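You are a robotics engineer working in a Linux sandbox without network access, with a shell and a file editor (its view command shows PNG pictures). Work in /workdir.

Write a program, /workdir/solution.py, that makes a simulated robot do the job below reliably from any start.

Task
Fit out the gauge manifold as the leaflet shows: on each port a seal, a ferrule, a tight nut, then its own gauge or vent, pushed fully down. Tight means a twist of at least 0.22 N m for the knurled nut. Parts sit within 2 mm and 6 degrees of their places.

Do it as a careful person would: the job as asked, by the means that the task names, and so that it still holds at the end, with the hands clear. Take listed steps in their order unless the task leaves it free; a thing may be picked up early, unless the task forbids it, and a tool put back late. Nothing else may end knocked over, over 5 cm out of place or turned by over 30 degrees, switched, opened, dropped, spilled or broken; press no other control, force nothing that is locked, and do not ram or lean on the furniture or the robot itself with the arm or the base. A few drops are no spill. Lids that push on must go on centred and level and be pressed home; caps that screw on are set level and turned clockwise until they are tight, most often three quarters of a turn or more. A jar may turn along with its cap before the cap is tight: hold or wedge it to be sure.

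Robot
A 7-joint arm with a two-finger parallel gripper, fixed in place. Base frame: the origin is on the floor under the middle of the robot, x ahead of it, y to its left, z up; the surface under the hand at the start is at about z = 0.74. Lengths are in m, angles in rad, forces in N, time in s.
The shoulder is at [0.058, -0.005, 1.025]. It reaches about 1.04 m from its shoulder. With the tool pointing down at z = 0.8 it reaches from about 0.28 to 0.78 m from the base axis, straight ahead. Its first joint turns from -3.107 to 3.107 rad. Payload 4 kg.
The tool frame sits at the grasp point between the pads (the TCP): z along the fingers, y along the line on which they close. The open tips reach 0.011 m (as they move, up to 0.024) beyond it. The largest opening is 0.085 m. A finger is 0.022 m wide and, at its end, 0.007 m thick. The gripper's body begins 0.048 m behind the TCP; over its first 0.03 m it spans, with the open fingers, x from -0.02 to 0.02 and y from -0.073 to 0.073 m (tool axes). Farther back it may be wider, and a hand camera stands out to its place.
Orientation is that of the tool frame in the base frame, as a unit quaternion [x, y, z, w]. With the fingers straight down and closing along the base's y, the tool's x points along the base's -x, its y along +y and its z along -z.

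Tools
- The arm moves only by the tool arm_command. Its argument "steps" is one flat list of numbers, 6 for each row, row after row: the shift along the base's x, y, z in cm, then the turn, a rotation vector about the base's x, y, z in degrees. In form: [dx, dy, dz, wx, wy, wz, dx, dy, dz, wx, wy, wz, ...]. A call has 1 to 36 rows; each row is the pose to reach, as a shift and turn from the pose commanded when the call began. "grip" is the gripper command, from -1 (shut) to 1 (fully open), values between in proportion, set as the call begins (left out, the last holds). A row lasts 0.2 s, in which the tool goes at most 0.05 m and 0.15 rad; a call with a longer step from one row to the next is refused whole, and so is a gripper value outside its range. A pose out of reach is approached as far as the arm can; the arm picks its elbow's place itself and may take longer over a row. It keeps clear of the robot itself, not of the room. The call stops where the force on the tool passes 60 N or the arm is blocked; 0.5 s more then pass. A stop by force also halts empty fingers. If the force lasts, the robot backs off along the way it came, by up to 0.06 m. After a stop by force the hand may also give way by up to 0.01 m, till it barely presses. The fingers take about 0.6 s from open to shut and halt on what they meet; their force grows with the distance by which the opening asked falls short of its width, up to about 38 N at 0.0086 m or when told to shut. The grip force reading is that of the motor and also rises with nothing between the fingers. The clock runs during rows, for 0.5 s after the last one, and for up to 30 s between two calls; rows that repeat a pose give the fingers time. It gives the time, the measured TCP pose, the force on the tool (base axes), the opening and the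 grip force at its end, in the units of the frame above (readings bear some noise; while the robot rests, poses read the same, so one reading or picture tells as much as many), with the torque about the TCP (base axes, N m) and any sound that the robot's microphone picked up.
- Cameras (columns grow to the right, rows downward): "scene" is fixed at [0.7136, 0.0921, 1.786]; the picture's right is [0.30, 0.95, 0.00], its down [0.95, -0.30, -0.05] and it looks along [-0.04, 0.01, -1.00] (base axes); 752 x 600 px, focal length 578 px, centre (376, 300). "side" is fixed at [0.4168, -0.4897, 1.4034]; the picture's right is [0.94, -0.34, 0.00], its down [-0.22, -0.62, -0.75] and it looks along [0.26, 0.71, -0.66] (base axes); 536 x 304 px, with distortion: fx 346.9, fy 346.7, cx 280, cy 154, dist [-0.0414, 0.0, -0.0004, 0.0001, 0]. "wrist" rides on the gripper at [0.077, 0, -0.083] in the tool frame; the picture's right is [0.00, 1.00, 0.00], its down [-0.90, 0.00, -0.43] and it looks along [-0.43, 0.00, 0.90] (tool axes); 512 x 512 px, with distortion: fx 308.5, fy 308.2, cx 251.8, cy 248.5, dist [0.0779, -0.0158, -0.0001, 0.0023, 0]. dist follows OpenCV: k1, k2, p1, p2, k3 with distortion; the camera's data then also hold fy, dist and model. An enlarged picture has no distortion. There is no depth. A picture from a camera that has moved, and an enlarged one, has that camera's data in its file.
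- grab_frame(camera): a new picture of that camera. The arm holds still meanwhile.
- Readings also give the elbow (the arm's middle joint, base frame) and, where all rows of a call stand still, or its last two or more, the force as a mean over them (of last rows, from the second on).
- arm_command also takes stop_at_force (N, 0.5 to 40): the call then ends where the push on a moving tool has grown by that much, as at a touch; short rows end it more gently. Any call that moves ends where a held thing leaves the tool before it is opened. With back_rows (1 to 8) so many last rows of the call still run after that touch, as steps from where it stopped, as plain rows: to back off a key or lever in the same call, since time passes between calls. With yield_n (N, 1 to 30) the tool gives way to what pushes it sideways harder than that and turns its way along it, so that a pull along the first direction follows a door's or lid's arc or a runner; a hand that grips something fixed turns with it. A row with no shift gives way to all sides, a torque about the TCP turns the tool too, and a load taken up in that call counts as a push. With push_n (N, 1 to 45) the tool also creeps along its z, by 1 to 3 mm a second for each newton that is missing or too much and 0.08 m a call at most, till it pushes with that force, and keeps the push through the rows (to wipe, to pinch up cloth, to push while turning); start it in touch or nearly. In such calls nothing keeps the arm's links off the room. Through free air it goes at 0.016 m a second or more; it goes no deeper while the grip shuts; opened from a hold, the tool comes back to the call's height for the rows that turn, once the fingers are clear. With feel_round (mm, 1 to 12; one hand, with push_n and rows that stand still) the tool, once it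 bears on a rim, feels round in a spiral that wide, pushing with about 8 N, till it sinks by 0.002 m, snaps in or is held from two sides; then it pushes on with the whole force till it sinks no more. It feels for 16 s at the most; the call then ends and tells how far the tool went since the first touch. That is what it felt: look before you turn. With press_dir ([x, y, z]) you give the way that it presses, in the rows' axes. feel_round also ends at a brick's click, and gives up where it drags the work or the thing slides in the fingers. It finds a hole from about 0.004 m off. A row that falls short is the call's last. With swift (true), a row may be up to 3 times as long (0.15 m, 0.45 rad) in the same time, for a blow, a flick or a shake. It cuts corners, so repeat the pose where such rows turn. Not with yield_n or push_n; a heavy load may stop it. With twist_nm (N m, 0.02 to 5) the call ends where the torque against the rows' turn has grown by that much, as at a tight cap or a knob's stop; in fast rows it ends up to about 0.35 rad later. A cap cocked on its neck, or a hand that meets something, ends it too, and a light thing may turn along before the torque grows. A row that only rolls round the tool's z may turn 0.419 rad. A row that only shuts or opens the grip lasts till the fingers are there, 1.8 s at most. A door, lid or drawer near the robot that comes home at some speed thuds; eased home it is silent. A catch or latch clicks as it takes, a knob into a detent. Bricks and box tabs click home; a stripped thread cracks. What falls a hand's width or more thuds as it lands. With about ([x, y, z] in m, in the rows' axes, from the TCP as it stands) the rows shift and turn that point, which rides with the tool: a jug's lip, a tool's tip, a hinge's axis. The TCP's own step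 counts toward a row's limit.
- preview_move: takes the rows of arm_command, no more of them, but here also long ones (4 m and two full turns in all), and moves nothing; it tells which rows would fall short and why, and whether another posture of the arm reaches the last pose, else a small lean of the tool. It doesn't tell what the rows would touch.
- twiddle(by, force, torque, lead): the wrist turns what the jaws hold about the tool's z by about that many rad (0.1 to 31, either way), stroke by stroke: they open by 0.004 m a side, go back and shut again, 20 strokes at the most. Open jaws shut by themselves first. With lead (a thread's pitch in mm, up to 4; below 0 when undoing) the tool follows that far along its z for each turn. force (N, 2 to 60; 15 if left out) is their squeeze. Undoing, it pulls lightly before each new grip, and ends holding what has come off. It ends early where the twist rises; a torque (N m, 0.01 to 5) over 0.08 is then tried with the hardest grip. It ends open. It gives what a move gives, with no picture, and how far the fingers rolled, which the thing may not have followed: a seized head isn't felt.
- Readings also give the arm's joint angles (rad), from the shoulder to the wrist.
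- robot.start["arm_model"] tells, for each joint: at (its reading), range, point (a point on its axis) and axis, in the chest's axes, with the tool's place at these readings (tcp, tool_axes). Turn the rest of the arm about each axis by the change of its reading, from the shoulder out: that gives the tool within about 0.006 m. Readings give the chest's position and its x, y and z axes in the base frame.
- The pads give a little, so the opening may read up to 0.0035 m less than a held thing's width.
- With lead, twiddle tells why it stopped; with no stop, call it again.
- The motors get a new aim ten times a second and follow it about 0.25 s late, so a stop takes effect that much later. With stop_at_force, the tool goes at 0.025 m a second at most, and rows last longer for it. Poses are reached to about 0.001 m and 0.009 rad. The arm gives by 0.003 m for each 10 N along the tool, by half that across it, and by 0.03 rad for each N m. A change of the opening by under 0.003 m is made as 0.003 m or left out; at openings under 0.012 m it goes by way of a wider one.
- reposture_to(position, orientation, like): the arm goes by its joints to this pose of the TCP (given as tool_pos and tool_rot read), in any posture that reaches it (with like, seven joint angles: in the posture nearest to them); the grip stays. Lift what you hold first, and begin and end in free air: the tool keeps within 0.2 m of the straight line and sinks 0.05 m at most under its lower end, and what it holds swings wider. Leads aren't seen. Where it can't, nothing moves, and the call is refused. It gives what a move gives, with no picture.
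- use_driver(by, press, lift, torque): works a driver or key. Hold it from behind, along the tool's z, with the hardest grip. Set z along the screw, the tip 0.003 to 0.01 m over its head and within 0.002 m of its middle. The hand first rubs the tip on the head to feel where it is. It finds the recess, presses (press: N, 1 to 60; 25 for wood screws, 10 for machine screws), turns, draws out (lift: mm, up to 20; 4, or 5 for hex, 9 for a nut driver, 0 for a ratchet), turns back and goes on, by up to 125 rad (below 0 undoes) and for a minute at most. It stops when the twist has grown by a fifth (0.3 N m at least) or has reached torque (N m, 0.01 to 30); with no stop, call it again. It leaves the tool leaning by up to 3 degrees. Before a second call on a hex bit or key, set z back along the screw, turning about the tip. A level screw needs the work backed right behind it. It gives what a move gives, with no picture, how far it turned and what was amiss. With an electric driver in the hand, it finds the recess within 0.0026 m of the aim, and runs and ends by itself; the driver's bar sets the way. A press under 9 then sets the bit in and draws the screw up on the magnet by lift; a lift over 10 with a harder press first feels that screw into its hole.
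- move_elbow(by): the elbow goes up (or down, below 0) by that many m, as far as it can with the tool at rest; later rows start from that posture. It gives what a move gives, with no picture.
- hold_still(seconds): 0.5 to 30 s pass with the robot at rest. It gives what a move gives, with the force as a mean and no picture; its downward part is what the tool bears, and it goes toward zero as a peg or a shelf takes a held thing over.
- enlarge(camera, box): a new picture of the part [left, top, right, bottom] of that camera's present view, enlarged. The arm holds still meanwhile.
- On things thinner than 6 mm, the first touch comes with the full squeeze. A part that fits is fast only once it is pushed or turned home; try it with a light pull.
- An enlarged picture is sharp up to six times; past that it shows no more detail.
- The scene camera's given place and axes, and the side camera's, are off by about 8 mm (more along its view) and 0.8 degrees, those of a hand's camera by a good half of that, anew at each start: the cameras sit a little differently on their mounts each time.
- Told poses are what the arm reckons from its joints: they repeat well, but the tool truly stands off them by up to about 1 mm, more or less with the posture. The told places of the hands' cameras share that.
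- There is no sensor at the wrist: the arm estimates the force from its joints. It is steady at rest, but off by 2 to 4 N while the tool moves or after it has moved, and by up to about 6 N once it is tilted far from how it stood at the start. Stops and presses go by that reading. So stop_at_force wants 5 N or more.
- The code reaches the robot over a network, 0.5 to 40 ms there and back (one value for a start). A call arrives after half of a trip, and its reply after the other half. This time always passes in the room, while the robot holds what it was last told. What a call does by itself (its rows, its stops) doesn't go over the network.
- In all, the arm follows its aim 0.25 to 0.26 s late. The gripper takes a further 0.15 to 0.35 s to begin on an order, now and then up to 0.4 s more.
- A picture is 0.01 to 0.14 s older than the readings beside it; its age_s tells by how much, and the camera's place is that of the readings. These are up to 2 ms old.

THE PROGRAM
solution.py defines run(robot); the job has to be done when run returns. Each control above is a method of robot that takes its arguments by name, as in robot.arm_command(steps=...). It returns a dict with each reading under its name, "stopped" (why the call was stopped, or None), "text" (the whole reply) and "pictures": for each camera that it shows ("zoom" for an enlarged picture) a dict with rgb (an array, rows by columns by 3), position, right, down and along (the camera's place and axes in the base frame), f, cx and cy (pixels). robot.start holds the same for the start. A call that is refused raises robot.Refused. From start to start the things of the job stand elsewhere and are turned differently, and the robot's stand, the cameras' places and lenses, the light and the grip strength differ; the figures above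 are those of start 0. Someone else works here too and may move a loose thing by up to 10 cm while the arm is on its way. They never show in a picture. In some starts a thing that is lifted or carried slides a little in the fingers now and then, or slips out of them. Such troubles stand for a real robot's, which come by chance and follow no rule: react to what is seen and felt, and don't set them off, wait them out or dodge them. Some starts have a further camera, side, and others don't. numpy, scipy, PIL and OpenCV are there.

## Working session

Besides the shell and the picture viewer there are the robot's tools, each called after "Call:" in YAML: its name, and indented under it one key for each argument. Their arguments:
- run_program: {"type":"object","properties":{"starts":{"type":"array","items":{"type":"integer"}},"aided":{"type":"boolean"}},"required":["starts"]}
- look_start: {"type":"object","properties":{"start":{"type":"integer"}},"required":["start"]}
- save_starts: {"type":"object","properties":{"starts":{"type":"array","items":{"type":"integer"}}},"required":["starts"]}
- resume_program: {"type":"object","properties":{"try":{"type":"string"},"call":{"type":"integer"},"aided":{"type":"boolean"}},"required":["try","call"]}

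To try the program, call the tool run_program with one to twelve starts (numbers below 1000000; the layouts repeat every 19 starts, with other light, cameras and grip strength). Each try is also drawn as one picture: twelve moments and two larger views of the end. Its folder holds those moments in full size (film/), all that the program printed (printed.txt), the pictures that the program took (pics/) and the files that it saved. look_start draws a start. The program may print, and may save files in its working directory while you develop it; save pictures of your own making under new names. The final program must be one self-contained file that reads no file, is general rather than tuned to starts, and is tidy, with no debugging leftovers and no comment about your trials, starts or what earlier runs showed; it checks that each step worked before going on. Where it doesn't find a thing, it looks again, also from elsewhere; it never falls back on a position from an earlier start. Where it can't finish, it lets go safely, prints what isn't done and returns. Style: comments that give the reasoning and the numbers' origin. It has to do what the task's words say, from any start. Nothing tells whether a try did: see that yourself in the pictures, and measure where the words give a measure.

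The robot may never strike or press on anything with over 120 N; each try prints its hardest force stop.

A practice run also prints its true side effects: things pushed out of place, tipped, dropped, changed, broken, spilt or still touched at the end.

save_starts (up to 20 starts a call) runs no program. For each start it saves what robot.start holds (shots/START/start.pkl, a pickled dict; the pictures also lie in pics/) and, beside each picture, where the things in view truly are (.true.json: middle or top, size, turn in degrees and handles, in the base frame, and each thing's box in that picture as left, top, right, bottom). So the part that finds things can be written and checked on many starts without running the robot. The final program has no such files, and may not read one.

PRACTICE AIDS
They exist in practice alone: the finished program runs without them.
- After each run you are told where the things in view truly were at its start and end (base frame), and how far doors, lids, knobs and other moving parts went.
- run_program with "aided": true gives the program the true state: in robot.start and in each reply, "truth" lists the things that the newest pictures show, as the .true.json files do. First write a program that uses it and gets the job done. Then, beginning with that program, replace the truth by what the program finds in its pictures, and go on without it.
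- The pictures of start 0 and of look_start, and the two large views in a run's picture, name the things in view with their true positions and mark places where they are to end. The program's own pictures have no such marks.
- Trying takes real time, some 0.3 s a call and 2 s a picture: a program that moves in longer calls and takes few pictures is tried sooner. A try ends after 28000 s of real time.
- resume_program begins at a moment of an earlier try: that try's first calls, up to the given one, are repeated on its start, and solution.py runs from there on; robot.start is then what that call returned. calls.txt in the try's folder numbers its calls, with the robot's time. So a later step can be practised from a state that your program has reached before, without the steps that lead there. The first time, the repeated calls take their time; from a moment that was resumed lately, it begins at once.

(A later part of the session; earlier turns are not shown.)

```bash
cd /workdir && sed -n 1,380p dev/src/f_job.py
```

```text
# --------------------------------------------------------------------------------------- job

TABLE = 0.74                   # as the task gives it; the calibration refines it
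TOUCH = 7                      # N; the force reading is off by up to 4 N in motion
# The height of each part's foot over its port's foot when it is home; the nut's is before it is turned.
SEAT = {SEAL: 13 * MM, FERRULE: 17 * MM, NUT: 17 * MM, **dict.fromkeys(GAUGES, 0.0)}
SEAL_DROP = 8 * MM             # the seal is let go with the tips just over the rim, and falls in
NUT_HOME = 12 * MM
TIGHTEN = "tightening"
STEPS = [(SEAL, FERRULE, NUT, TIGHTEN, gauge) for gauge in GAUGES]
PITCH = 1.4 * MM
# Views for the calibration: the first of two ports, distance, yaw and tilt in degrees.
CALIBRATION_VIEWS = ((2, 0.33, 0, 25), (2, 0.2, 0, 25), (2, 0.2, 90, 20), (1, 0.2, -90, 20), (1, 0.21, -30, 0),
                     (0, 0.2, 45, 40))
# Where a search looks, in the manifold's frame, and its yaw in degrees: each bit of mat shows twice.
SEARCH_VIEWS = ((0, -0.06, 0), (-0.25, 0.03, 0), (0.3, 0.03, 0), (0, 0.15, 0), (0.2, 0.28, 0), (-0.2, 0.28, 0),
                (-0.15, -0.1, 60), (0.15, -0.1, -60), (0.42, -0.1, 0), (0.38, 0.25, 0), (0, 0.3, 0),
                (-0.36, 0.2, 0), (-0.38, -0.1, 0))


class Fitter:
    """Does the job, step by step. `held` is the part in the fingers, `hold` the tool's pose in its frame."""

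    def __init__(self, robot):
        self.robot = robot
        self.arm = Arm(robot)
        self.bench = None
        self.held = self.hold = None
        self.done = set()     # (step, port), once it is checked
        self.missing = 0      # how many parts the last search left unaccounted for
        self.false_alarms = []   # where a close look found no ring
        self.retreat = None   # while the hand is down at something: the two poses that lead back up

    # ---- getting about

    def spheres(self):
        return loaded(self.arm.width, self.held, self.hold)

    def go_home(self, azimuth):
        """Puts the elbow up, over the table's near edge, with the camera looking straight down."""
        place = np.append(SHOULDER[:2] + 0.45 * turn(UP * azimuth)[:2, 0], 1.1)
        self.arm.reposture(Pose(place, attitude(azimuth, 25 * DEG)))

    def travel(self, goal, **options):
        """Goes to the goal over the top of everything, as low as leaves 15 mm of room."""
        arm, spheres = self.arm, self.spheres()
        for height in CRUISE + np.array([0, 0.03, 0.06, 0.1, 0.15, 0.2]):
            a, b = (raised(pose, spheres, self.bench.table + height - 2 * MM) for pose in (arm.pose, goal))
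            across = [between(a, b, share) for share in np.linspace(0, 1, 30)]
            if (self.bench.clearance(np.array([pose(spheres[0]) for pose in across]), spheres[1]).min() > 15 * MM
                    and min(lowest(pose, spheres) for pose in across) > self.bench.table + CRUISE - 8 * MM):
                break
        else:
            raise Trouble("no free way")
        rows = rows_between(a, b, between)
        if np.linalg.norm(a.p - arm.pose.p) > MM:
            rows = rows_between(arm.pose, a, straight) + rows
        if np.linalg.norm(b.p - goal.p) > MM:
            rows += rows_between(b, goal, straight)
        self.expect_free(arm.follow(rows, **options))
        log('travel', height, 'err', (arm.pose.p - goal.p) * 1000, 'q', arm.joints.round(2), posture(goal).round(2)) #DEV

    @staticmethod
    def expect_free(stopped):
        if stopped:
            raise Trouble(stopped)

    def descend(self, goal, slow=8 * MM, pace=MM, force=TOUCH):
        """Goes straight to the goal, the last stretch at `pace` a row; tells whether it touched."""
        arm = self.arm
        length = max(np.linalg.norm(goal.p - arm.pose.p), MM)
        left = np.append(np.arange(length - 3 * MM, slow, -3 * MM), np.arange(min(slow, length - pace), 0, -pace))
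        stopped = arm.follow([straight(goal, arm.pose, rest / length) for rest in left] + [goal], stop_at_force=force)
        log('descend', (arm.pose.p - goal.p) * 1000, np.array(arm.reply['ft_force']), stopped or '') #DEV
        return stopped

    def bear_on(self, top, yaw):
        """Presses with the shut fingers where a top should be; gives how much higher they bear."""
        goal = Pose(top + UP * tip_length(0), attitude(yaw))
        above = goal.shifted(UP * 0.04)
        self.travel(above, grip=-1)
        self.retreat = [above, raised(above, self.spheres(), self.bench.table + CRUISE)]
        self.descend(goal.shifted(-UP * 6 * MM), slow=0.024, pace=1.5 * MM, force=15)
        return self.arm.pose.p[2] - goal.p[2]

    # ---- finding things

    def view_from(self, target, distance, yaw, tilt):
        """Aims the camera at the target, with less tilt where the wrist would be too straight."""
        poses = [raised(camera_pose(target, distance, bearing(target) + yaw * DEG, (tilt - less) * DEG),
                        self.spheres(), self.bench.table + CRUISE) for less in range(0, 31, 5)]
        self.travel(next((pose for pose in poses if strain(pose) < 0.7), poses[0]))

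    def look_about(self, point):
        """Aims a little short of the point, since the fingers hide the near part of the picture."""
        short = point - 0.04 * unit((point - SHOULDER) * [1, 1, 0])
        self.view_from(np.append(short[:2], self.bench.table), 0.34, 0, 22)
        self.bench.update(self.arm.look())

    def find_bench(self):
        """The scene camera tells where to look first; the hand camera has the last word."""
        hint = find_manifold(View(self.robot.start["pictures"]["scene"]), TABLE)
        for azimuth in ([bearing(hint.p)] if hint else []) + list(np.array([0, -40, 40, -80, 80, -20, 20]) * DEG):
            self.go_home(azimuth)
            manifold = find_manifold(self.arm.look(), TABLE)
            if manifold:
                self.bench = Bench(manifold)
                return
        raise Trouble("the manifold is not to be seen")

    def calibrate(self):
        """Finds the camera's true place on the hand, and the manifold's, from the ports seen from
        several sides. Only bearings count: a ring's size is a poor measure of its distance."""
        shots = []
        for first, distance, yaw, tilt in CALIBRATION_VIEWS:
            rims = np.array(self.bench.ports) + UP * PORT.height
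            self.view_from(rims[first:first + 2].mean(0), distance, yaw, tilt)
            shots += [(port, self.arm.look(rims[port], 0.034)) for port in (first, first + 1)]

        def sighting(port, view, x, step, count, depths):
            view.camera = view.told * Pose(x[:3], turn(x[3:6]))
            foot = Pose.level(x[6:9], x[9])(PORT_FEET[port])
            u, v, ray = sight_lines(view, foot + UP * PORT.height)
            ways = [slide(u, step, count), slide(v, step, count), slide(ray, 6 * MM, depths)]
            pose, _ = fit_shape(view, PORT, Pose.level(foot), ways if depths else ways[:2])
            return port, view.told, view.camera.local(pose(UP * PORT.height)), np.array([u, v])

        def misses(x, table):   # in units of what is to be expected: 0.2 mm, and the task's 5 mm and 0.5 degrees
            rims = Pose.level(x[6:9], x[9])(PORT_FEET + UP * PORT.height)
            mount = Pose(x[:3], turn(x[3:6]))
            off = [across @ ((told * mount)(seen) - rims[port]) for port, told, seen, across in sightings]
            return np.concatenate([np.ravel(off) / (0.2 * MM), x[:3] / (5 * MM), x[3:6] / 0.008,
                                   [(x[8] - table) / (0.02 * MM)]])

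        # The unknowns x are the camera's shift and turn, and the manifold's place and yaw.
        # The camera's height on the hand and the table's height pass for each other. The task gives
        # the latter roughly; a touch then gives it as the arm reckons it, which may be 1 mm off.
        x = np.concatenate([self.arm.mount, self.bench.manifold.p, [self.bench.manifold.yaw]])
        for rough, search in ((True, (0.6 * MM, 28, 2)), (False, (0.3 * MM, 4, 0))):
            table = TABLE if rough else self.feel_table(Pose.level(x[6:9], x[9]))
            sightings = [sighting(port, view, x, *search) for port, view in shots]
            x = least_squares(misses, x, x_scale=MM, loss="soft_l1", args=[table]).x
        log('cal', (x * 1000).round(2), 'miss', (misses(x, table)[:-7] * 0.2).round(1)) #DEV
        self.arm.mount, self.bench = x[:6], Bench(Pose.level(x[6:9], x[9]))
        return np.median(np.abs(misses(x, table)[:-7])) < 2

    def feel_table(self, manifold):
        """The table's height, by a touch on the bar between the middle ports, closing along it."""
        top = manifold(UP * BAR_TOP)
        height = self.bear_on(top, bearing(top) + wrap(2 * (manifold.yaw + np.pi / 2 - bearing(top))) / 2)
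        self.withdraw()
        self.arm.grip(FULL_OPENING)   # shut fingers hide the middle of the picture
        log('touch', height * 1000) #DEV
        return manifold.p[2] + height if abs(height) < 3 * MM else TABLE

    def survey(self):
        """Looks over the whole mat, for the furniture and the loose parts."""
        bench, views = self.bench, []
        for y in (0, 0.1, -0.1):   # much is white and square, but only the seals' board has ridges
            self.view_from(bench.manifold([-0.25, y, 0]), 0.46, 0, 36)
            views.append(self.arm.look())
            board, _ = find_square(views[-1:], BOARD_LOOK, bench.manifold * Pose.level([-0.28, 0, 0]))
            board, score = fit_ridges(self.arm.look(board.p, 0.08), board)
            if score > CLEAR:
                bench.board = board
                break
        for x, distance, tilt in ((0, 0.5, 32), (0.3, 0.46, 36)):
            self.view_from(bench.manifold([x, 0, 0]), distance, 0, tilt)
            views.append(self.arm.look())
        rack, score = find_square(views[-2:], RACK_LOOK, bench.manifold * Pose.level([0.3, 0, 0]))
        bench.rack = rack if score > 0.4 else None
        log('rack', score, rack.p) #DEV
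        leaflet, score = find_leaflet(views, bench.manifold * Pose.level([0, -0.22, 0], np.pi))
        bench.leaflet = leaflet if score > 0.4 else None
        log('leaflet', score, leaflet.p, leaflet.yaw / DEG) #DEV
        for view in views:
            bench.update(view)
        spots = bench.manifold(lattice(np.arange(-0.3, 0.4, 0.02), np.arange(0.08, 0.25, 0.02), [0]))
        bench.spots = np.array([spot for spot in spots if 0.42 < gap(spot, SHOULDER) < 0.68
                                and any(view.share(MAT, spot + circle(0.06)).mean() > 0.8 for view in views)])

    def search(self):
        """Looks from one side after another till all parts are accounted for: one that is not seen
        is also an obstacle that is not seen."""
        bench = self.bench
        for x, y, yaw in SEARCH_VIEWS:
            if bench.missing():
                self.view_from(bench.manifold([x, y, 0]), 0.36, yaw, 22)
                view = self.arm.look()
                bench.update(view)
                for point in bench.glimpses(view)[:1]:
                    log('glimpse', point) #DEV
                    self.look_about(point)
        # At a slant, a standing gauge can match a lying one by up to 0.75; from straight above it can't.
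        for thing in [thing for shape in GAUGES for thing in bench.loose(shape) if thing.score < 0.8]:
            self.look_about(thing.middle)
        for shape in RINGS:
            if shape in bench.missing():
                bench.things += self.find_stray(shape)
        self.missing = len(bench.missing())
        log('search', [s.name for s in bench.missing()], [(t.shape.name, t.middle) for t in bench.things if t.askew]) #DEV

    def find_stray(self, shape):
        """A ring that lies askew is known only by its colour and size. Gives the first such patch
        that shows from two sides, or else any, in a list."""
        bench, earlier = self.bench, []
        for x, y, yaw in SEARCH_VIEWS:
            self.view_from(bench.manifold([x, y, 0]), 0.36, yaw, 22)
            strays = [stray for tile in self.arm.tiles() for stray in bench.strays(tile, shape)
                      if sum(gap(stray.middle, point) < 0.02 for point in self.false_alarms) < 2]
            for stray in strays:
                if any(gap(stray.middle, other.middle) < 0.015 for other in earlier):
                    return [stray]
            earlier += strays
        return earlier[:1]

    # ---- taking a part

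    def seat(self, shape, port):
        return Pose.level(self.bench.ports[port] + UP * (SEAT[shape] + SEAL_DROP * (shape is SEAL)))

    def hover_over(self, shape, seat, ignore, near):
        """Goes over the part that is best taken (or the one `near` a point), and looks whether
        all is still as it was. Gives the plan for it."""
        arm, bench = self.arm, self.bench
        for looks in range(6):
            things = [thing for thing in bench.loose(shape) if not thing.askew]
            if not things:
                break
            if near is not None:
                things = [min(things, key=lambda thing: gap(thing.middle, near))]
            plan = best_plan(bench, things, seat, ignore, arm.pose)
            if plan is None:
                raise NoRoom(f"there is no room to take the {shape.name}")
            log('plan', shape.name, plan.thing.middle, 'tilt', plan.tilt / DEG, 'higher', plan.higher * 1000, 'room', plan.pick.room * 1000, plan.put.room * 1000, 'cost', plan.cost) #DEV
            if looks and gap(plan.pick.hover.p, arm.pose.p) < 0.03:
                return plan
            self.travel(plan.pick.hover, grip=arm.grip_value(open_width(shape) + 0.02))
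            bench.update(arm.look())
        raise Trouble(f"the {shape.name} does not stay where it is seen")

    def measure(self, thing):
        """Measures a loose part closely."""
        shape = thing.shape
        view = self.arm.look(thing.middle, shape.radius + shape.height / 2 + 0.008)
        ways = sideways(0.5 * MM, 10) if thing.upright else on_table(0.8 * MM, 5, 2 * DEG, 3)
        pose, score = fit_shape(view, shape, thing.pose, ways)
        log('measure', shape.name, pose.p, (pose.p - thing.pose.p) * 1000, score, fit_gauge(view, shape, pose, MM, 1)[1] if shape in GAUGES else '') #DEV
        dbg(view, shape, pose, 1.0, thing.pose) #DEV
        if score < CLEAR or (shape is NUT and upended(view, pose)):
            self.doubt(thing)
            raise Trouble(f"the {shape.name} does not lie as it seemed to")
        thing.pose = pose

    def doubt(self, thing):
        """A gauge is struck off, to be found anew. A ring counts as askew, unless its place turns out bare."""
        thing.askew = True
        if thing.shape in GAUGES:
            self.bench.things.remove(thing)

    def take(self, shape, seat, ignore=(), near=None):
        """Picks a part up in such a way that it can be set down at `seat`."""
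        arm = self.arm
        plan = self.hover_over(shape, seat, ignore, near)
        thing, pick = plan.thing, plan.pick
        hold = thing.pose.inverse() * pick.goal
        # A ring behind the manifold is measured from straight above, before the hand goes down.
        hidden = shape in RINGS and not self.bench.in_sight(thing, pick.above(CAMERA))
        if hidden:
            log('hidden') #DEV
            self.view_from(thing.middle, 0.19, 0, 20)
            self.measure(thing)
            self.travel(pick.hover)
        rows = rows_between(arm.pose, pick.hover, between) + rows_between(pick.hover, pick.above, straight, 0.025)
        self.expect_free(arm.follow(rows, grip=arm.grip_value(open_width(shape))))
        self.retreat = [pick.above, pick.hover]
        if not hidden:
            self.measure(thing)
        goal = thing.pose * hold
        above = self.retreat[0] = pick.above.shifted(goal.p - pick.goal.p)
        if self.descend(goal, slow=4 * MM) and np.linalg.norm(arm.pose.p - goal.p) > 2 * MM:
            self.doubt(thing)
            raise Trouble(f"the fingers met something on the way to the {shape.name}")
        arm.grip(shut_width(shape) - 9 * MM)   # 9 mm short gives the full force
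        log('grip', arm.width, arm.reply['gripper_force'], np.array(arm.reply['ft_force'])) #DEV
        self.held, self.hold = shape, thing.pose.inverse() * arm.pose
        if not self.holding():
            self.doubt(thing)
            raise Trouble(f"the fingers missed the {shape.name}")
        self.bench.things.remove(thing)
        if gap(above.p, goal.p) > MM:
            arm.move(above, 2.5 * MM)
            log('drawn in', (arm.pose.p - above.p) * 1000, arm.reply['stopped']) #DEV
        self.withdraw()

    def holding(self):
        """The pads give by up to 3.5 mm."""
        return self.held is not None and -4.5 * MM < self.arm.width - shut_width(self.held) < 2.5 * MM

    def withdraw(self):
        """Goes back the way it came down."""
        (above, hover), self.retreat = self.retreat, None
        self.expect_free(self.arm.follow(rows_between(self.arm.pose, above, straight, 0.015)
                                         + rows_between(above, hover, straight, 0.03)))

    def check_hold(self):
        """Measures how the part sits in the fingers: it may have slid, or turned about their line."""
        arm, shape = self.arm, self.held
        if not self.holding():
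            raise Trouble(f"the {shape.name} has slipped out")
        part = arm.pose * self.hold.inverse()
        view = arm.look(part(UP * shape.height / 2), shape.radius + shape.height / 2 + 0.01)
        across = arm.pose.R[:, 1]
        ahead = unit(np.cross(across, part.axis))
        centred = part.p - across * (across @ (part.p - arm.pose.p))
        part = Pose(centred, np.array([ahead, across, np.cross(ahead, across)]).T)
        _, up, ray = sight_lines(view, part(UP * shape.height))
        if shape is SEAL:   # it can't have slid far down without falling out
            stretch, ways = np.array([1, 0.47, 1]), [slide(ahead, 0.4 * MM, 12), slide(across, 0.4 * MM, 3)]
        else:
            stretch, ways = 1.0, [slide(up, 0.4 * MM, 18), slide(across, 0.4 * MM, 3), slide(ray, 2 * MM, 3)]
        pose, score = fit_shape(view, shape, part, ways, stretch)
        # Seen along its axis, a part looks much the same when it is pitched; that takes clear proof.
        pitched, better = fit_shape(view, shape, part, ways + [swing(across, 2.5 * DEG, 5)], stretch)
        log('hold', shape.name, 'w', arm.width, (part.local(pose.p) * 1000).round(2), score, '|', (part.local(pitched.p) * 1000).round(2), 'pitch', np.degrees(np.arcsin(pitched.axis @ ahead)), better, 'tilt', np.arcsin(arm.pose.R[2, 0]) / DEG, true_hold(shape, part)) #DEV
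        if better > 1.15 * score:
            pose = pitched
        dbg(view, shape, pose, stretch, part) #DEV
        self.hold = pose.inverse() * arm.pose

    # ---- setting a part down

    def look_over(self, hover):
        """Stands back from a port, so that the camera looks down on it past the fingers."""
        back = hover.shifted(0.04 * unit(np.cross(hover.R[:, 1], UP)))
        self.travel(raised(back, self.spheres(), self.bench.table + CRUISE))

    def port_offset(self, port):
        """Where the port seems to be from here, less where it is: the arm's error in this posture."""
        arm, fitted = self.arm, self.bench.fitted[port]
        shape = NUT if NUT in fitted else PORT
        known = Pose.level(self.bench.ports[port] + UP * NUT_HOME * (shape is NUT))
        view = arm.look(known(UP * shape.height), 0.03)
        view.cover(part_corners(self.held, arm.pose * self.hold.inverse()))
        if FERRULE in fitted and shape is PORT:
            view.cover(part_corners(FERRULE, self.seat(FERRULE, port)))
        pose, score = fit_shape(view, shape, known, sideways(0.4 * MM, 5))
        log('port', port, shape.name, (pose.p - known.p) * 1000, score) #DEV
        dbg(view, shape, pose, 1.0, known) #DEV
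        return pose.p - known.p if score > CLEAR else np.zeros(3)

    def approach(self, seat, ignore):
        approach = best_approach(self.bench, Thing(self.held, seat), self.hold, ignore, self.arm.pose)
        if approach is None:
            raise NoRoom(f"there is no room to set the {self.held.name} down")
        return approach

    def come_down(self, approach):
        arm = self.arm
        self.expect_free(arm.follow(rows_between(arm.pose, approach.hover, between)
                                    + rows_between(approach.hover, approach.above, straight, 0.02)))
        self.retreat = [approach.above, approach.hover]

    def let_go(self):
        """The squeeze is eased off first, so that a seal slides down between the pads, level.
        The gripper makes a step of under 3 mm only by way of a wider opening."""
        self.arm.grip(self.arm.width + 3.5 * MM)
        self.arm.grip(open_width(self.held))
        self.held = None
        self.withdraw()

    def press_in(self, goal):
        """Lowers the held part to its place. A ring that lands on the rim stays 3 mm high, and then
        feels for the hole. A gauge need only be 10 mm into its nut: let go, it lines itself up."""
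        arm, gauge = self.arm, self.held in GAUGES
        # Going on past its place by 3 mm, the arm's give presses it with 10 N.
        self.descend(goal.shifted(-UP * 3 * MM), slow=0.04 if gauge else 0.012, pace=1.5 * MM if gauge else MM)
        log('short', (arm.pose.p[2] - goal.p[2]) * 1000) #DEV
```

```bash
cd /workdir && sed -n 380,760p dev/src/f_job.py; cat dev/src/x17.py
```

```text
        log('short', (arm.pose.p[2] - goal.p[2]) * 1000) #DEV
        allowed = (20 if gauge else 2.2) * MM
        if self.holding() and arm.pose.p[2] - goal.p[2] > allowed:
            arm.feel_round(3 * MM, 10)
            log('feel', (arm.pose.p - goal.p) * 1000, arm.reply['stopped']) #DEV
        if not self.holding() or arm.pose.p[2] - goal.p[2] > allowed or gap(arm.pose.p, goal.p) > 5 * MM:
            raise Trouble(f"the {self.held.name} does not go in")

    def put(self, port):
        """Sets the held part on the port."""
        shape = self.held
        seat = self.seat(shape, port)
        self.look_over(self.approach(seat, [port]).hover)
        self.check_hold()
        seat = seat.shifted(self.port_offset(port))
        seat = seat.shifted(globals().get('OFFSET', np.zeros(3)) @ self.arm.pose.R.T) #DEV
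        approach = self.approach(seat, [port])
        self.come_down(approach)
        if shape is SEAL:
            self.descend(approach.goal)
        else:
            self.press_in(approach.goal)
        self.bench.fitted[port].append(shape)
        self.let_go()

    def set_aside(self, seat):
        """Sets the held part down on the mat."""
        self.travel(self.approach(seat, []).hover)
        self.check_hold()
        approach = self.approach(seat, [])
        self.come_down(approach)
        self.descend(approach.goal.shifted(-UP * MM))
        self.bench.things.append(Thing(self.held, seat))
        self.let_go()

    def free_hand(self):
        """Sets down what the hand holds, wherever there is room."""
        for lying in (False, True)[:1 + (self.held in GAUGES)]:
            for seat in self.bench.free_seats(self.held, lying):
                if best_approach(self.bench, Thing(self.held, seat), self.hold, [], self.arm.pose):
                    return self.set_aside(seat)
        raise Trouble(f"there is no room to set the {self.held.name} down")

    def move_aside(self, thing, useful=lambda moved: True):
        """Moves a part to free mat, standing if it can be; tells whether there was a useful place."""
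        for lying in (False, True)[:1 + (not thing.upright)]:
            for seat in self.bench.free_seats(thing.shape, lying):
                if (gap(seat.p, thing.pose.p) > 0.03 and best_plan(self.bench, [thing], seat, [], self.arm.pose)
                        and useful(Thing(thing.shape, seat))):
                    log('set aside', thing.shape.name, thing.middle, seat.p, lying) #DEV
                    self.take(thing.shape, seat, near=thing.middle)
                    self.set_aside(seat)
                    return True

    def make_room(self, works, around):
        """Moves aside the one loose thing near these points without which `works(ignore)` holds."""
        def distance(thing):
            return min(gap(thing.middle, point) for point in around)

        near = sorted((thing for thing in self.bench.things if MM < distance(thing) < 0.2), key=distance)
        return any(works([thing]) and self.move_aside(thing) for thing in near)

    # ---- rings that have fallen

    def examine(self, thing):
        """Looks straight down on a ring that is askew; gives it as it lies, and whether it is upended."""
        arm, bench, shape = self.arm, self.bench, thing.shape
        bench.things.remove(thing)
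        self.view_from(thing.middle, 0.19, 0, 20)
        strays = [stray for stray in bench.strays(arm.look(thing.middle, 0.06), shape)
                  if gap(stray.middle, thing.middle) < 0.04]
        thing = min(strays, key=lambda stray: gap(stray.middle, thing.middle), default=thing)
        if shape is NUT and not thing.steep:   # on the board or on a port it has no patch of its own, but edges
            view = arm.look(thing.middle, 0.04)
            if upended(view, thing.pose):
                return thing, True
            strays = strays or fit_shape(view, NUT, thing.pose, sideways(0.6 * MM, 10))[1] > CLEAR
        if not strays:
            self.false_alarms.append(thing.middle)
            raise Trouble(f"there is no {shape.name} where one seemed to be")
        return thing, False

    def plan_righting(self, thing, flip, ignore=()):
        """A low and steep grasp, if need be 7 mm off the ring's middle, away from what it leans on.
        Gives the plan and the place where the ring is to go, or nothing."""
        offsets = circle(7 * MM, n=12)
        away = offsets[self.bench.clearance((thing.pose(UP * 0.01) + offsets)[:, None], ignore=ignore).argmax()]
        seats = self.bench.free_seats(thing.shape, lying=flip)[:8 if flip else 2]
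        options = []
        for rise, offset, seat in itertools.product(np.arange(0, 16, 2) * MM, (0 * away, away), seats):
            cost = 0.5 * rise / MM + offset.any()
            if all(cost + 0.3 < total for total, *_ in options):
                shifted = replace(thing, pose=thing.pose.shifted(UP * rise + offset))
                plan = best_plan(self.bench, [shifted], seat, ignore, self.arm.pose)
                options += [(cost + plan.pick.cost, plan, seat)] if plan else []
                log('righting', thing.shape.name, thing.pose.p, 'steep', thing.steep, 'flip', flip, 'rise', rise * 1000, offset, 'tilt', plan.tilt / DEG, plan.higher, 'seat', seat.p, options[-1][0]) if plan else 0 #DEV
        return min(options, key=lambda option: option[0], default=())[1:]

    def right(self, thing):
        """Takes a ring as it lies and sets it on free mat. One that is held by its faces then stands
        on its side, and is pushed over; an upended nut is stood on its side for that."""
        arm, shape = self.arm, thing.shape
        thing, flip = self.examine(thing)
        choice = self.plan_righting(thing, flip)
        if not choice:
            self.bench.things.append(thing)
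            if not self.make_room(lambda ignore: self.plan_righting(thing, flip, [thing, *ignore]), [thing.middle]):
                raise NoRoom(f"there is no room to take the fallen {shape.name}")
            return
        plan, seat = choice
        self.travel(plan.pick.hover, grip=arm.grip_value(open_width(shape)))
        self.come_down(plan.pick)
        # The tips feel for what it lies on; but open, they would pass a port's rim and shut on the port.
        on_port = gap(thing.middle, np.array(self.bench.ports)).min() < PORT.radius
        self.descend(plan.pick.goal.shifted(-UP * (0 if on_port else 3.5 * MM)), slow=8 * MM)
        by_faces = MM < arm.grip(0) < shape.height + 2 * MM
        log('pinch', arm.width, arm.reply['gripper_force'], np.array(arm.reply['ft_force'])) #DEV
        if not by_faces and not -1.7 * MM < arm.width - shut_width(shape) < 5 * MM:
            arm.grip(open_width(shape))
            raise Trouble(f"the fingers have no proper hold of the fallen {shape.name}")
        self.held, self.hold = shape, plan.thing.pose.inverse() * plan.pick.goal
        self.withdraw()
        approach = self.approach(seat, [])
        self.travel(approach.hover)
        self.come_down(approach)
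        self.descend(approach.goal, slow=0.02)
        middle, faces = seat(UP * shape.height / 2), arm.pose.R[:, 1]
        self.let_go()
        if flip or by_faces:
            self.topple(shape, middle, faces if by_faces else seat.axis)
        self.look_about(middle)

    def topple(self, shape, middle, way):
        """Pushes a ring that stands on its side over that way, at three quarters of its height."""
        behind = np.append(middle[:2] - 0.03 * way[:2], self.bench.table + 1.5 * shape.radius + tip_length(0))
        start = Pose(behind, attitude(bearing(middle)))
        self.travel(start.shifted(UP * 0.03), grip=-1)
        if not self.descend(start):
            self.arm.move(start.shifted(way * 0.04), 0.006)

    # ---- checking a port

    def inspect(self, shape, port):
        """Looks down on the port; tells whether the part is home there. A ring that lies askew
        counts as loose again."""
        bench = self.bench
        home = Pose.level(bench.ports[port] + UP * SEAT[shape])
        self.view_from(home(UP * shape.height), 0.19, 0, 20)
        view = self.arm.look(home(UP * shape.height), 0.04)
        pose = find_on_port(view, shape, home)
        dbg(view, shape, pose or home, 1.0, home) #DEV
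        log('inspect', shape.name, pose and (pose.p - home.p) * 1000) #DEV
        if pose and shape in GAUGES:
            return self.push_down(np.append(pose.p[:2], home.p[2] + shape.height))
        wrong_way_up = pose and shape is NUT and upended(view, pose)
        if pose and np.linalg.norm(pose.p - home.p) < 1.5 * MM and not wrong_way_up:
            return True
        bench.fitted[port].remove(shape)
        if pose:
            on_rim = Pose.level(np.append(pose.p[:2], bench.ports[port][2] + PORT.height + MM))
            bench.things.append(Thing(shape, on_rim, askew=shape is SEAL or wrong_way_up))
        return False

    def push_down(self, top):
        """Pushes on a gauge; tells whether the fingers bear where its top should be."""
        height = self.bear_on(top, bearing(top))
        log('push', height * 1000) #DEV
        if height > 2 * MM:
            self.arm.feel_round(2 * MM, 30)
            height = self.arm.pose.p[2] - tip_length(0) - top[2]
            log('push felt', height * 1000, self.arm.reply['stopped']) #DEV
        self.withdraw()
        return abs(height) < 2 * MM

    # ---- the nuts

    def screw(self, stroke, angle):
        """Rolls the fingers round the nut by at least so many degrees, stroke by stroke."""
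        arm = self.arm
        every = 4 if stroke[0].axis[2] < -0.999 else 1   # a row that only rolls may turn 24 degrees
        forth = [pose.shifted(-UP * PITCH * i * STROKE_STEP / 360) for i, pose in enumerate(stroke)]
        for _ in range(0, angle, (len(stroke) - 1) * STROKE_STEP):
            arm.grip(0)
            self.expect_free(arm.follow(forth[::every] + forth[-1:]))
            log('stroke', (len(stroke) - 1) * STROKE_STEP, 'M', arm.reply["moment"][2], 'w', arm.width, arm.reply['gripper_force'], np.array(arm.reply['ft_force'])) #DEV
            arm.grip(open_width(NUT))
            self.expect_free(arm.follow(stroke[::-every] + stroke[:1]))

    def nut_height(self, home):
        """How far the nut stands over its place; the camera sees it at a slant between the fingers."""
        view = self.arm.look(home(UP * NUT.height), 0.034)
        pose, score = fit_shape(view, NUT, home, [slide(UP, 0.5 * MM, 16), slide(self.arm.pose.R[:, 1], 0.4 * MM, 3)])
        log('nut height', (pose.p - home.p) * 1000, score, [(t['centre'][2], t['yaw']) for t in REC.last.get('truth') or [] if 'nut' in t['name'] and gap(np.array(t['centre']), home.p) < 0.01]) #DEV
        dbg(view, NUT, pose, 1.0, home) #DEV
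        if score < CLEAR:
            raise Trouble("the nut is not on its port")
        return pose.p[2] - home.p[2]

    def tighten(self, port):
        """The nut runs down by 4.5 mm in four turns. The twist that the arm reads is too noisy to
        stop by, but under the hardest grip the pads slip only at 0.3 to 0.6 N m. So the nut is
        tight when it is down and 400 degrees more, worth 1.5 mm, have hardly sunk it."""
        arm, bench = self.arm, self.bench
        home = Pose.level(bench.ports[port] + UP * NUT_HOME)
        stroke = nut_stroke(bench, home.p, [port])
        if stroke is None:
            self.make_room(lambda ignore: nut_stroke(bench, home.p, [port, *ignore]), [home.p])
            return False
        above = stroke[0].shifted(UP * straight_rise(NUT))
        hover = raised(above, self.spheres(), bench.table + CRUISE + 0.01)
        self.travel(hover, grip=arm.grip_value(open_width(NUT)))
        self.come_down(Approach(0, hover, above, stroke[0]))
        self.expect_free(self.descend(stroke[0], slow=0, force=12))
        heights = [self.nut_height(home)]
        for angle in (1600, 400, 400, 400, 400):
            self.screw(stroke, angle)
            heights.append(self.nut_height(home))
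            stalled = heights[-2] - heights[-1] < 0.6 * MM
            if stalled:
                break
        self.withdraw()
        log('tight', stalled and (heights[-1] < 3 * MM or heights[0] - heights[-1] > 3 * MM)) #DEV
        # The arm's own error can put all heights out by 2 mm.
        return stalled and (heights[-1] < 3 * MM or heights[0] - heights[-1] > 3 * MM)

    # ---- the whole

    def recover(self, set_down):
        """After trouble: gets clear, and looks what has become of things round about."""
        arm = self.arm
        if self.held and not self.holding():
            arm.grip(max(arm.width + 6 * MM, open_width(self.held)))
            self.held = None
        if self.retreat:
            with suppress(Trouble):
                self.withdraw()
        if np.abs(arm.joints - posture(arm.pose)).max() > 1.3:   # the arm has wound itself up
            log('unwind', arm.joints.round(2), posture(arm.pose).round(2)) #DEV
            arm.move(raised(arm.pose, self.spheres(), self.bench.table + 0.25))
            self.go_home(bearing(self.bench.manifold.p))
        if self.held and set_down:
            self.free_hand()
        if not self.held:
            self.look_about(arm.pose.p)

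    def fetch(self, shape, port):
        """Takes the part for a port, or else does one thing that leads up to that."""
        bench, seat = self.bench, self.seat(shape, port)
        if len(bench.missing()) > self.missing or not bench.loose(shape):
            self.search()
        for thing in bench.things:
            if thing.askew:
                return self.right(thing)
        if not bench.loose(shape):
            raise Lost(f"no loose {shape.name} is to be seen")
        things = bench.loose(shape)
        on_rim = any(gap(thing.middle, seat.p) < 0.02 for thing in things)   # then it has to be that one
        with suppress(NoRoom):
            return self.take(shape, seat, [port], near=seat.p if on_rim else None)
        for thing in things:   # it, or what seems to be in its way, may have been misjudged or moved
            self.look_about(thing.middle)
        things = bench.loose(shape)

        def plan(candidates, ignore):
            return best_plan(bench, candidates, seat, [port, *ignore], self.arm.pose)

        if (not things or plan(things, [])
                or self.make_room(lambda ignore: plan(things, ignore), [seat.p, *(thing.middle for thing in things)])
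                or any(self.move_aside(thing, lambda moved: plan([moved], [thing])) for thing in things)):
            return
        if shape in RINGS:
            return self.doubt(things[0])
        if things[0].upright or not self.move_aside(things[0]):
            self.doubt(things[0])
            raise NoRoom(f"there is no room to take the {shape.name}")

    def fit_part(self, shape, port):
        """One try at fitting a part; tells whether it is home."""
        bench = self.bench
        if self.held not in (None, shape):
            self.free_hand()
        if self.held is None:
            # A part that has slipped out and is nowhere to be seen may have fallen onto the port.
            if shape not in bench.fitted[port] and shape in bench.missing():
                bench.fitted[port].append(shape)
            if shape in bench.fitted[port] and self.inspect(shape, port):
                return True
            if shape not in bench.fitted[port]:
                self.fetch(shape, port)
        if self.held:
            self.put(port)
            return self.inspect(shape, port)

    def do(self, step, port):
        """Tries a step till it has worked, if those before it on this port have."""
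        earlier = STEPS[port][:STEPS[port].index(step)]
        if (step, port) in self.done or any((other, port) not in self.done for other in earlier):
            return
        log('=====', getattr(step, 'name', step), port); checkpoint(self) #DEV
        dead_ends = 0
        for tries in range(4 if step is TIGHTEN else 12):
            try:
                if self.tighten(port) if step is TIGHTEN else self.fit_part(step, port):
                    return self.done.add((step, port))
            except (Trouble, self.robot.Refused) as trouble:
                log('TROUBLE', trouble) #DEV
                # A part that twice fails to go in is set down, to be taken afresh.
                with suppress(Trouble, self.robot.Refused):
                    self.recover(set_down=tries % 2 or isinstance(trouble, NoRoom))
                dead_ends += isinstance(trouble, (Lost, NoRoom))
                if dead_ends == 3:
                    return

    def clear_ports(self):
        """A gauge that stands hard by a port would hinder the nut, and be boxed in by the other gauges."""
        for thing in [thing for shape in GAUGES for thing in self.bench.loose(shape) if thing.upright]:
            if gap(thing.middle, np.array(self.bench.ports)).min() < thing.shape.radius + 35 * MM:
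                try:
                    self.move_aside(thing)
                except (Trouble, self.robot.Refused):
                    self.recover(set_down=True)

    def next_gauge(self, ports):
        """First goes a gauge that the others would box in once they are fitted. Else the easiest
        does, which clears the way for the others."""
        def cost(bench, port):
            things = bench.loose(GAUGES[port])
            plan = things and best_plan(bench, things, self.seat(GAUGES[port], port), [port], self.arm.pose)
            return plan.cost if plan else np.inf

        def boxed_in(port):
            full = copy(self.bench)
            full.fitted, full.things = [[NUT, gauge] for gauge in GAUGES], full.loose(GAUGES[port])
            return cost(full, port) == np.inf

        return min(ports, key=lambda port: cost(self.bench, port) - 100 * boxed_in(port))

    def fit_out(self):
        ports = list(range(len(GAUGES)))
        for shape, port in itertools.product((SEAL, FERRULE), ports):
            self.do(shape, port)
        self.clear_ports()
        for port, step in itertools.product(ports, (NUT, TIGHTEN)):
            self.do(step, port)
        while ports:
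            port = self.next_gauge(ports)
            ports.remove(port)
            self.do(GAUGES[port], port)

    def work(self):
        if self.bench is None: #DEV1
            self.find_bench()
            if not any(self.calibrate() for _ in range(3)):
                raise Trouble("the ports are not seen clearly")
            self.survey()
            self.search()
        for _ in range(2):   # a step that has failed may work once others have cleared the way
            self.fit_out()

    def leave(self):
        """Empties the hand and takes it well clear."""
        if self.held:
            self.recover(set_down=True)
        if self.bench:
            self.travel(raised(self.arm.pose, self.spheres(), self.bench.table + 0.25))


def run(robot):
    fitter = Fitter(robot)
    if 'STATE' in globals(): restore(fitter) #DEV
    for stage in (fitter.work, fitter.leave):
        try:
            stage()
        except Exception as trouble:   # whatever it is, the hand still has to let go
            print("Stopped:", repr(trouble))
            _tb.print_exc() #DEV
    for port, steps in enumerate(STEPS):
        left = [getattr(step, "name", step) for step in steps if (step, port) not in fitter.done]
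        if left:
            print(f"Not done on port {port + 1} from the end cap:", ", ".join(left))

def _work(self):
    self.find_bench(); self.calibrate(); self.survey(); self.search()
    b = self.bench; rng = np.random.default_rng(int(abs(self.arm.mount).sum() * 1e9) % 2**31)
    self.done = {(s, p) for p in range(4) for s in STEPS[p][:4]}
    ports = list(range(4))
    while ports:
        port = self.next_gauge(ports); ports.remove(port); shape = GAUGES[port]
        try:
            for _ in range(150):
                if not b.loose(shape): break
                p = b.manifold([rng.uniform(-0.35, 0.38), rng.uniform(-0.2, 0.15), 0])
                if not 0.73 < gap(p, SHOULDER) < 0.85 or not b.may_hold_part(p): continue
                seat = resting(shape, p, b.table, bearing(p) + rng.uniform(-2, 2))
                if b.clearance(part_corners(shape, seat) * [1, 1, 0] + UP * (b.table + MM)) < 15 * MM: continue
                rng2 = best_plan(b, [Thing(shape, seat)], resting(shape, b.spots[len(b.spots) // 2], b.table, bearing(p) + np.pi), list(b.things), self.arm.pose)
                if not rng2: continue
                # by way of a near lying place, since no one grasp suits both
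                t = b.loose(shape)[0]
                if not best_plan(b, [t], seat, [], self.arm.pose):
                    if t.upright:
                        near = [s for s in b.free_seats(shape, True) if best_plan(b, [t], s, [], self.arm.pose) and best_plan(b, [Thing(shape, s)], seat, [t], self.arm.pose)]
                        if not near: continue
                        self.take(shape, near[0]); self.set_aside(near[0])
                    else: continue
                self.take(shape, seat); self.set_aside(seat)
                log('LAID', shape.name, 'r', gap(p, SHOULDER), 'head', wrap(heading(seat.axis) - bearing(p)) / DEG, b.manifold.local(p))
                b.things = [t for t in b.things if t.shape is not shape]
                self.search()
                break
        except Trouble as e:
            log('HOOK TROUBLE', e); self.recover(True)
        self.do(shape, port)
    self.done |= set()
Fitter.work = _work
```

```bash
cd /workdir && cat dev/lg.sh; dev/lg.sh 057_start145 76 160 | cut -c1-250
```

```text
#!/bin/bash
# lg.sh RUN a b [width]
awk -v a=$2 -v b=$3 '{n=substr($1,2,length($1)-2)+0; if(n>=a&&n<=b) print}' /workdir/runs/$1/log.txt | grep -v "\] travel\|\] things\|\] stroke" | cut -c1-${4:-200}
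[81] search [] []
[81] ===== cold cathode gauge 1
[81] plan cold cathode gauge [0.4486 0.6529 0.7658] tilt 65 higher 0 room 29.23 37.2 cost 2.619
[85] set aside cold cathode gauge [0.4477 0.6174 0.7658] [0.4879 0.305  0.7658] True
[85] plan cold cathode gauge [0.4477 0.6174 0.7658] tilt -105 higher 0 room 31.44 23.67 cost 2.163
[87] plan cold cathode gauge [0.4473 0.6172 0.7658] tilt -105 higher 0 room 31.73 23.67 cost 2.013
[89] measure cold cathode gauge [0.445  0.5613 0.7658] [-2.2768 -0.9303  0.    ] 1.515 0.9585
[90] descend [ 0.0224  0.2342 -0.6664] [ 1.3 -1.5  0.9] 
[91] grip 0.0493 21.3 [ 0.9 -0.9  0.4]
[94] hold cold cathode gauge w 0.0493 [-0.33 -0.83  2.14] 1.877 | [-0.8  -0.81  2.  ] pitch 0.3906 1.906 tilt -15.16 TRUE [1.6 0.  1.9] tilt 90
[96] descend [ 0.5023 -0.0766  1.1327] [ 0.3 -1.1 -0.1] 
[99] plan cold cathode gauge [0.4431 0.2731 0.7658] tilt 58 higher 0 room 26.44 37.2 cost 3.843
[101] plan cold cathode gauge [0.4428 0.2715 0.7658] tilt 58 higher 0 room 26.49 37.2 cost 3.659
[103] measure cold cathode gauge [0.4882 0.3047 0.7658] [0.3269 1.7214 0.    ] 2.1 0.9819
[104] descend [-0.0263  0.1608 -0.0408] [ 0.7 -1.2  1. ] 
[105] grip 0.0493 21.6 [ 0.7 -1.7  0.6]
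[108] hold cold cathode gauge w 0.0493 [-1.19 -0.72 -1.29] 3.11 | [-1.42 -0.69 -1.15] pitch 0.1563 3.125 tilt 57.71 TRUE [-1.1  0.1 -0.7] tilt 0
[109] port 1 port [0. 0. 0.] 0
[111] descend [0.3337 0.2136 2.3678] [0.6 1.7 1.8] 
[111] short -0.6322
[116] colour 0.9403
[116] inspect cold cathode gauge [ 0.325  0.075 -0.875]
[118] descend [0.297  0.2333 5.8016] [-1.2 -2.3 12.5] 
[118] push -0.1984
[119] plan thermal gauge [0.3961 0.5244 0.7608] tilt 105 higher 0 room 13.59 10.56 cost 0.9803
[121] plan thermal gauge [0.3964 0.5245 0.7608] tilt 105 higher 0 room 13.68 10.56 cost 0.7593
[123] measure thermal gauge [0.4427 0.4967 0.7608] [ 0.0108 -0.0118  0.    ] 1.976 0.9967
[124] descend [-0.1437 -0.5585 -0.8628] [-1.5 -0.3  0.2] 
[125] grip 0.0392 21.3 [-1.6 -0.3  0. ]
[126] off [ -8.4316   5.6441 -80.4628]
[126] STOP [ -8.4316   5.6441 -80.4628] 10 [ 0.7   1.04 -0.51  1.06  0.19  1.13  1.54] [ 0.91  0.98  0.    1.07 -0.29  1.14  1.81] [0.0, 0.5, -0.9] stopped in row 5: the held thing left the tool; the 
[126] HOOK TROUBLE stopped in row 5: the held thing left the tool; the commanded pose is now the measured one
[129] ===== thermal gauge 3
[129] plan thermal gauge [0.3933 0.5306 0.7608] tilt 72 higher 0 room 6.178 35.67 cost 3.054
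[131] plan thermal gauge [0.3938 0.5297 0.7608] tilt 72 higher 0 room 4.989 35.67 cost 3.269
[133] measure thermal gauge [0.4409 0.5032 0.7608] [0.8049 1.2741 0.    ] 2.576 0.9921
[134] descend [0.0004 0.0472 0.0297] [ 0.3 -1.4  2.1] 
[135] grip 0.04 17.4 [ 0.2 -1.3  2.1]
[138] hold thermal gauge w 0.04 [-0.58  0.19 -0.91] 3.1 | [-1.33  0.19 -0.44] pitch 0.7031 3.261 tilt 72.17 TRUE [-0.8  0.4 -1.3] tilt 0
[139] port 3 port [0. 0. 0.] 0
[141] descend [0.3051 0.1141 2.2558] [-2.1 -4.4  4.6] 
[141] short -0.7442
[146] colour 0.9987
[146] inspect thermal gauge [ 0.075  -0.15    0.0625]
[148] descend [0.7075 0.0583 5.9016] [-1.3 -3.   8.2] 
[148] push -0.0984
[149] plan vent fitting [0.3449 0.6213 0.7541] tilt 90 higher 0 room inf 29.06 cost 0.4392
[151] plan vent fitting [0.3424 0.621  0.7541] tilt 90 higher 0 room inf 29.06 cost 0.2579
[153] measure vent fitting [0.363  0.5799 0.7493] [-0.127  -0.3149  0.    ] 2.076 0.9903
[154] descend [ 0.3883  0.0446 -1.0846] [ 1.2 -0.7  2. ] 
[155] grip 0.0333 20.5 [ 1.1 -0.6  2.1]
[156] off [-0.7454  1.0613 -4.203 ]
[156] STOP [-0.7454  1.0613 -4.203 ] 10 [ 1.06  1.09 -0.33  0.57  0.22  1.43  0.81] [ 1.14  1.07  0.    0.58 -0.08  1.43  0.91] [0.1, -1.1, -1.4] stopped in row 9: the held thing left the tool; the co
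[156] HOOK TROUBLE stopped in row 9: the held thing left the tool; the commanded pose is now the measured one
[159] ===== vent fitting 0
```

```bash
cd /workdir && dev/lg.sh 057_start147 30 60 | grep -v righting | cut -c1-330; echo ------; dev/lg.sh 057_start150 55 82 | grep -v righting | cut -c1-330
```

```text
[31] rack 1.182 [0.6944 0.3603 0.7403]
[31] leaflet 0.8319 [ 0.8348 -0.0325  0.7403] -89.11
[33] search [] []
[33] plan thermocouple gauge [0.558  0.4236 0.7928] tilt 72 higher 0 room 53.33 11.3 cost 2.91
[35] plan thermocouple gauge [0.558  0.424  0.7928] tilt 72 higher 0 room 53.5 11.3 cost 2.804
[37] measure thermocouple gauge [0.5578 0.4235 0.7403] [-0.1719 -0.5     0.    ] 2.36 0.8652
[38] descend [-0.088  -0.1443 -0.0493] [-3.5 -1.7 -2.8] 
[39] grip 0.0316 25.3 [-3.6 -1.9 -2.8]
[42] hold thermocouple gauge w 0.0316 [-0.13  0.59 -0.93] 2.288 | [-0.17  0.59 -0.73] pitch 0.1563 2.285 tilt -17.5 TRUE [-0.5 -0.  -0.1] tilt 90
[44] descend [0.5321 0.1525 0.7403] [-0.9  0.2 -0.9] 
[47] LAID thermocouple gauge r 0.7608 head -88.86 [-0.3044 -0.0964  0.    ]
[51] search [] [('seal', array([ 0.6275, -0.1852,  0.7573]))]
[51] ===== thermocouple gauge 2
[53] strays seal [(array([ 0.6278, -0.1858,  0.7546]), 162, np.False_)]
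[56] descend [-0.507   0.4606 -0.3844] [-0.2  0.3  0.7] 
[57] pinch 0.0124 29.9 [0.9 0.1 4.4]
------
[55] plan thermocouple gauge [ 0.4142 -0.2541  0.7562] tilt 120 higher 0 room 42.18 25.84 cost 1.411
[57] plan thermocouple gauge [ 0.4145 -0.256   0.7562] tilt 120 higher 0 room 40.91 25.84 cost 1.33
[59] measure thermocouple gauge [ 0.3828 -0.2971  0.7562] [-3.0442  2.937   0.    ] 1.325 0.754
[60] descend [-0.2045  0.0963  0.1253] [-0.4  1.8  2.4] 
[61] grip 0.0317 23.6 [-0.3  1.9  2.4]
[64] hold thermocouple gauge w 0.0317 [-2.29 -0.66 -0.15] 1.86 | [-3.6  -0.66 -0.13] pitch 1.172 1.911 tilt 29.81 TRUE [-0.3  0.   0.1] tilt 90
[66] descend [-0.2356  0.3146 -0.089 ] [-1.4  0.6  1.1] 
[69] LAID thermocouple gauge r 0.8361 head 19.21 [ 0.365 -0.195  0.   ]
[75] glimpse [0.7797 0.4188 0.7562]
[79] search [] [('seal', array([ 0.5586, -0.2441,  0.7574])), ('seal', array([ 0.5449, -0.1866,  0.7574])), ('seal', array([ 0.6161, -0.2304,  0.7574]))]
[79] ===== thermocouple gauge 2
[81] strays seal [(array([ 0.5588, -0.2448,  0.7546]), -161, np.False_)]
```

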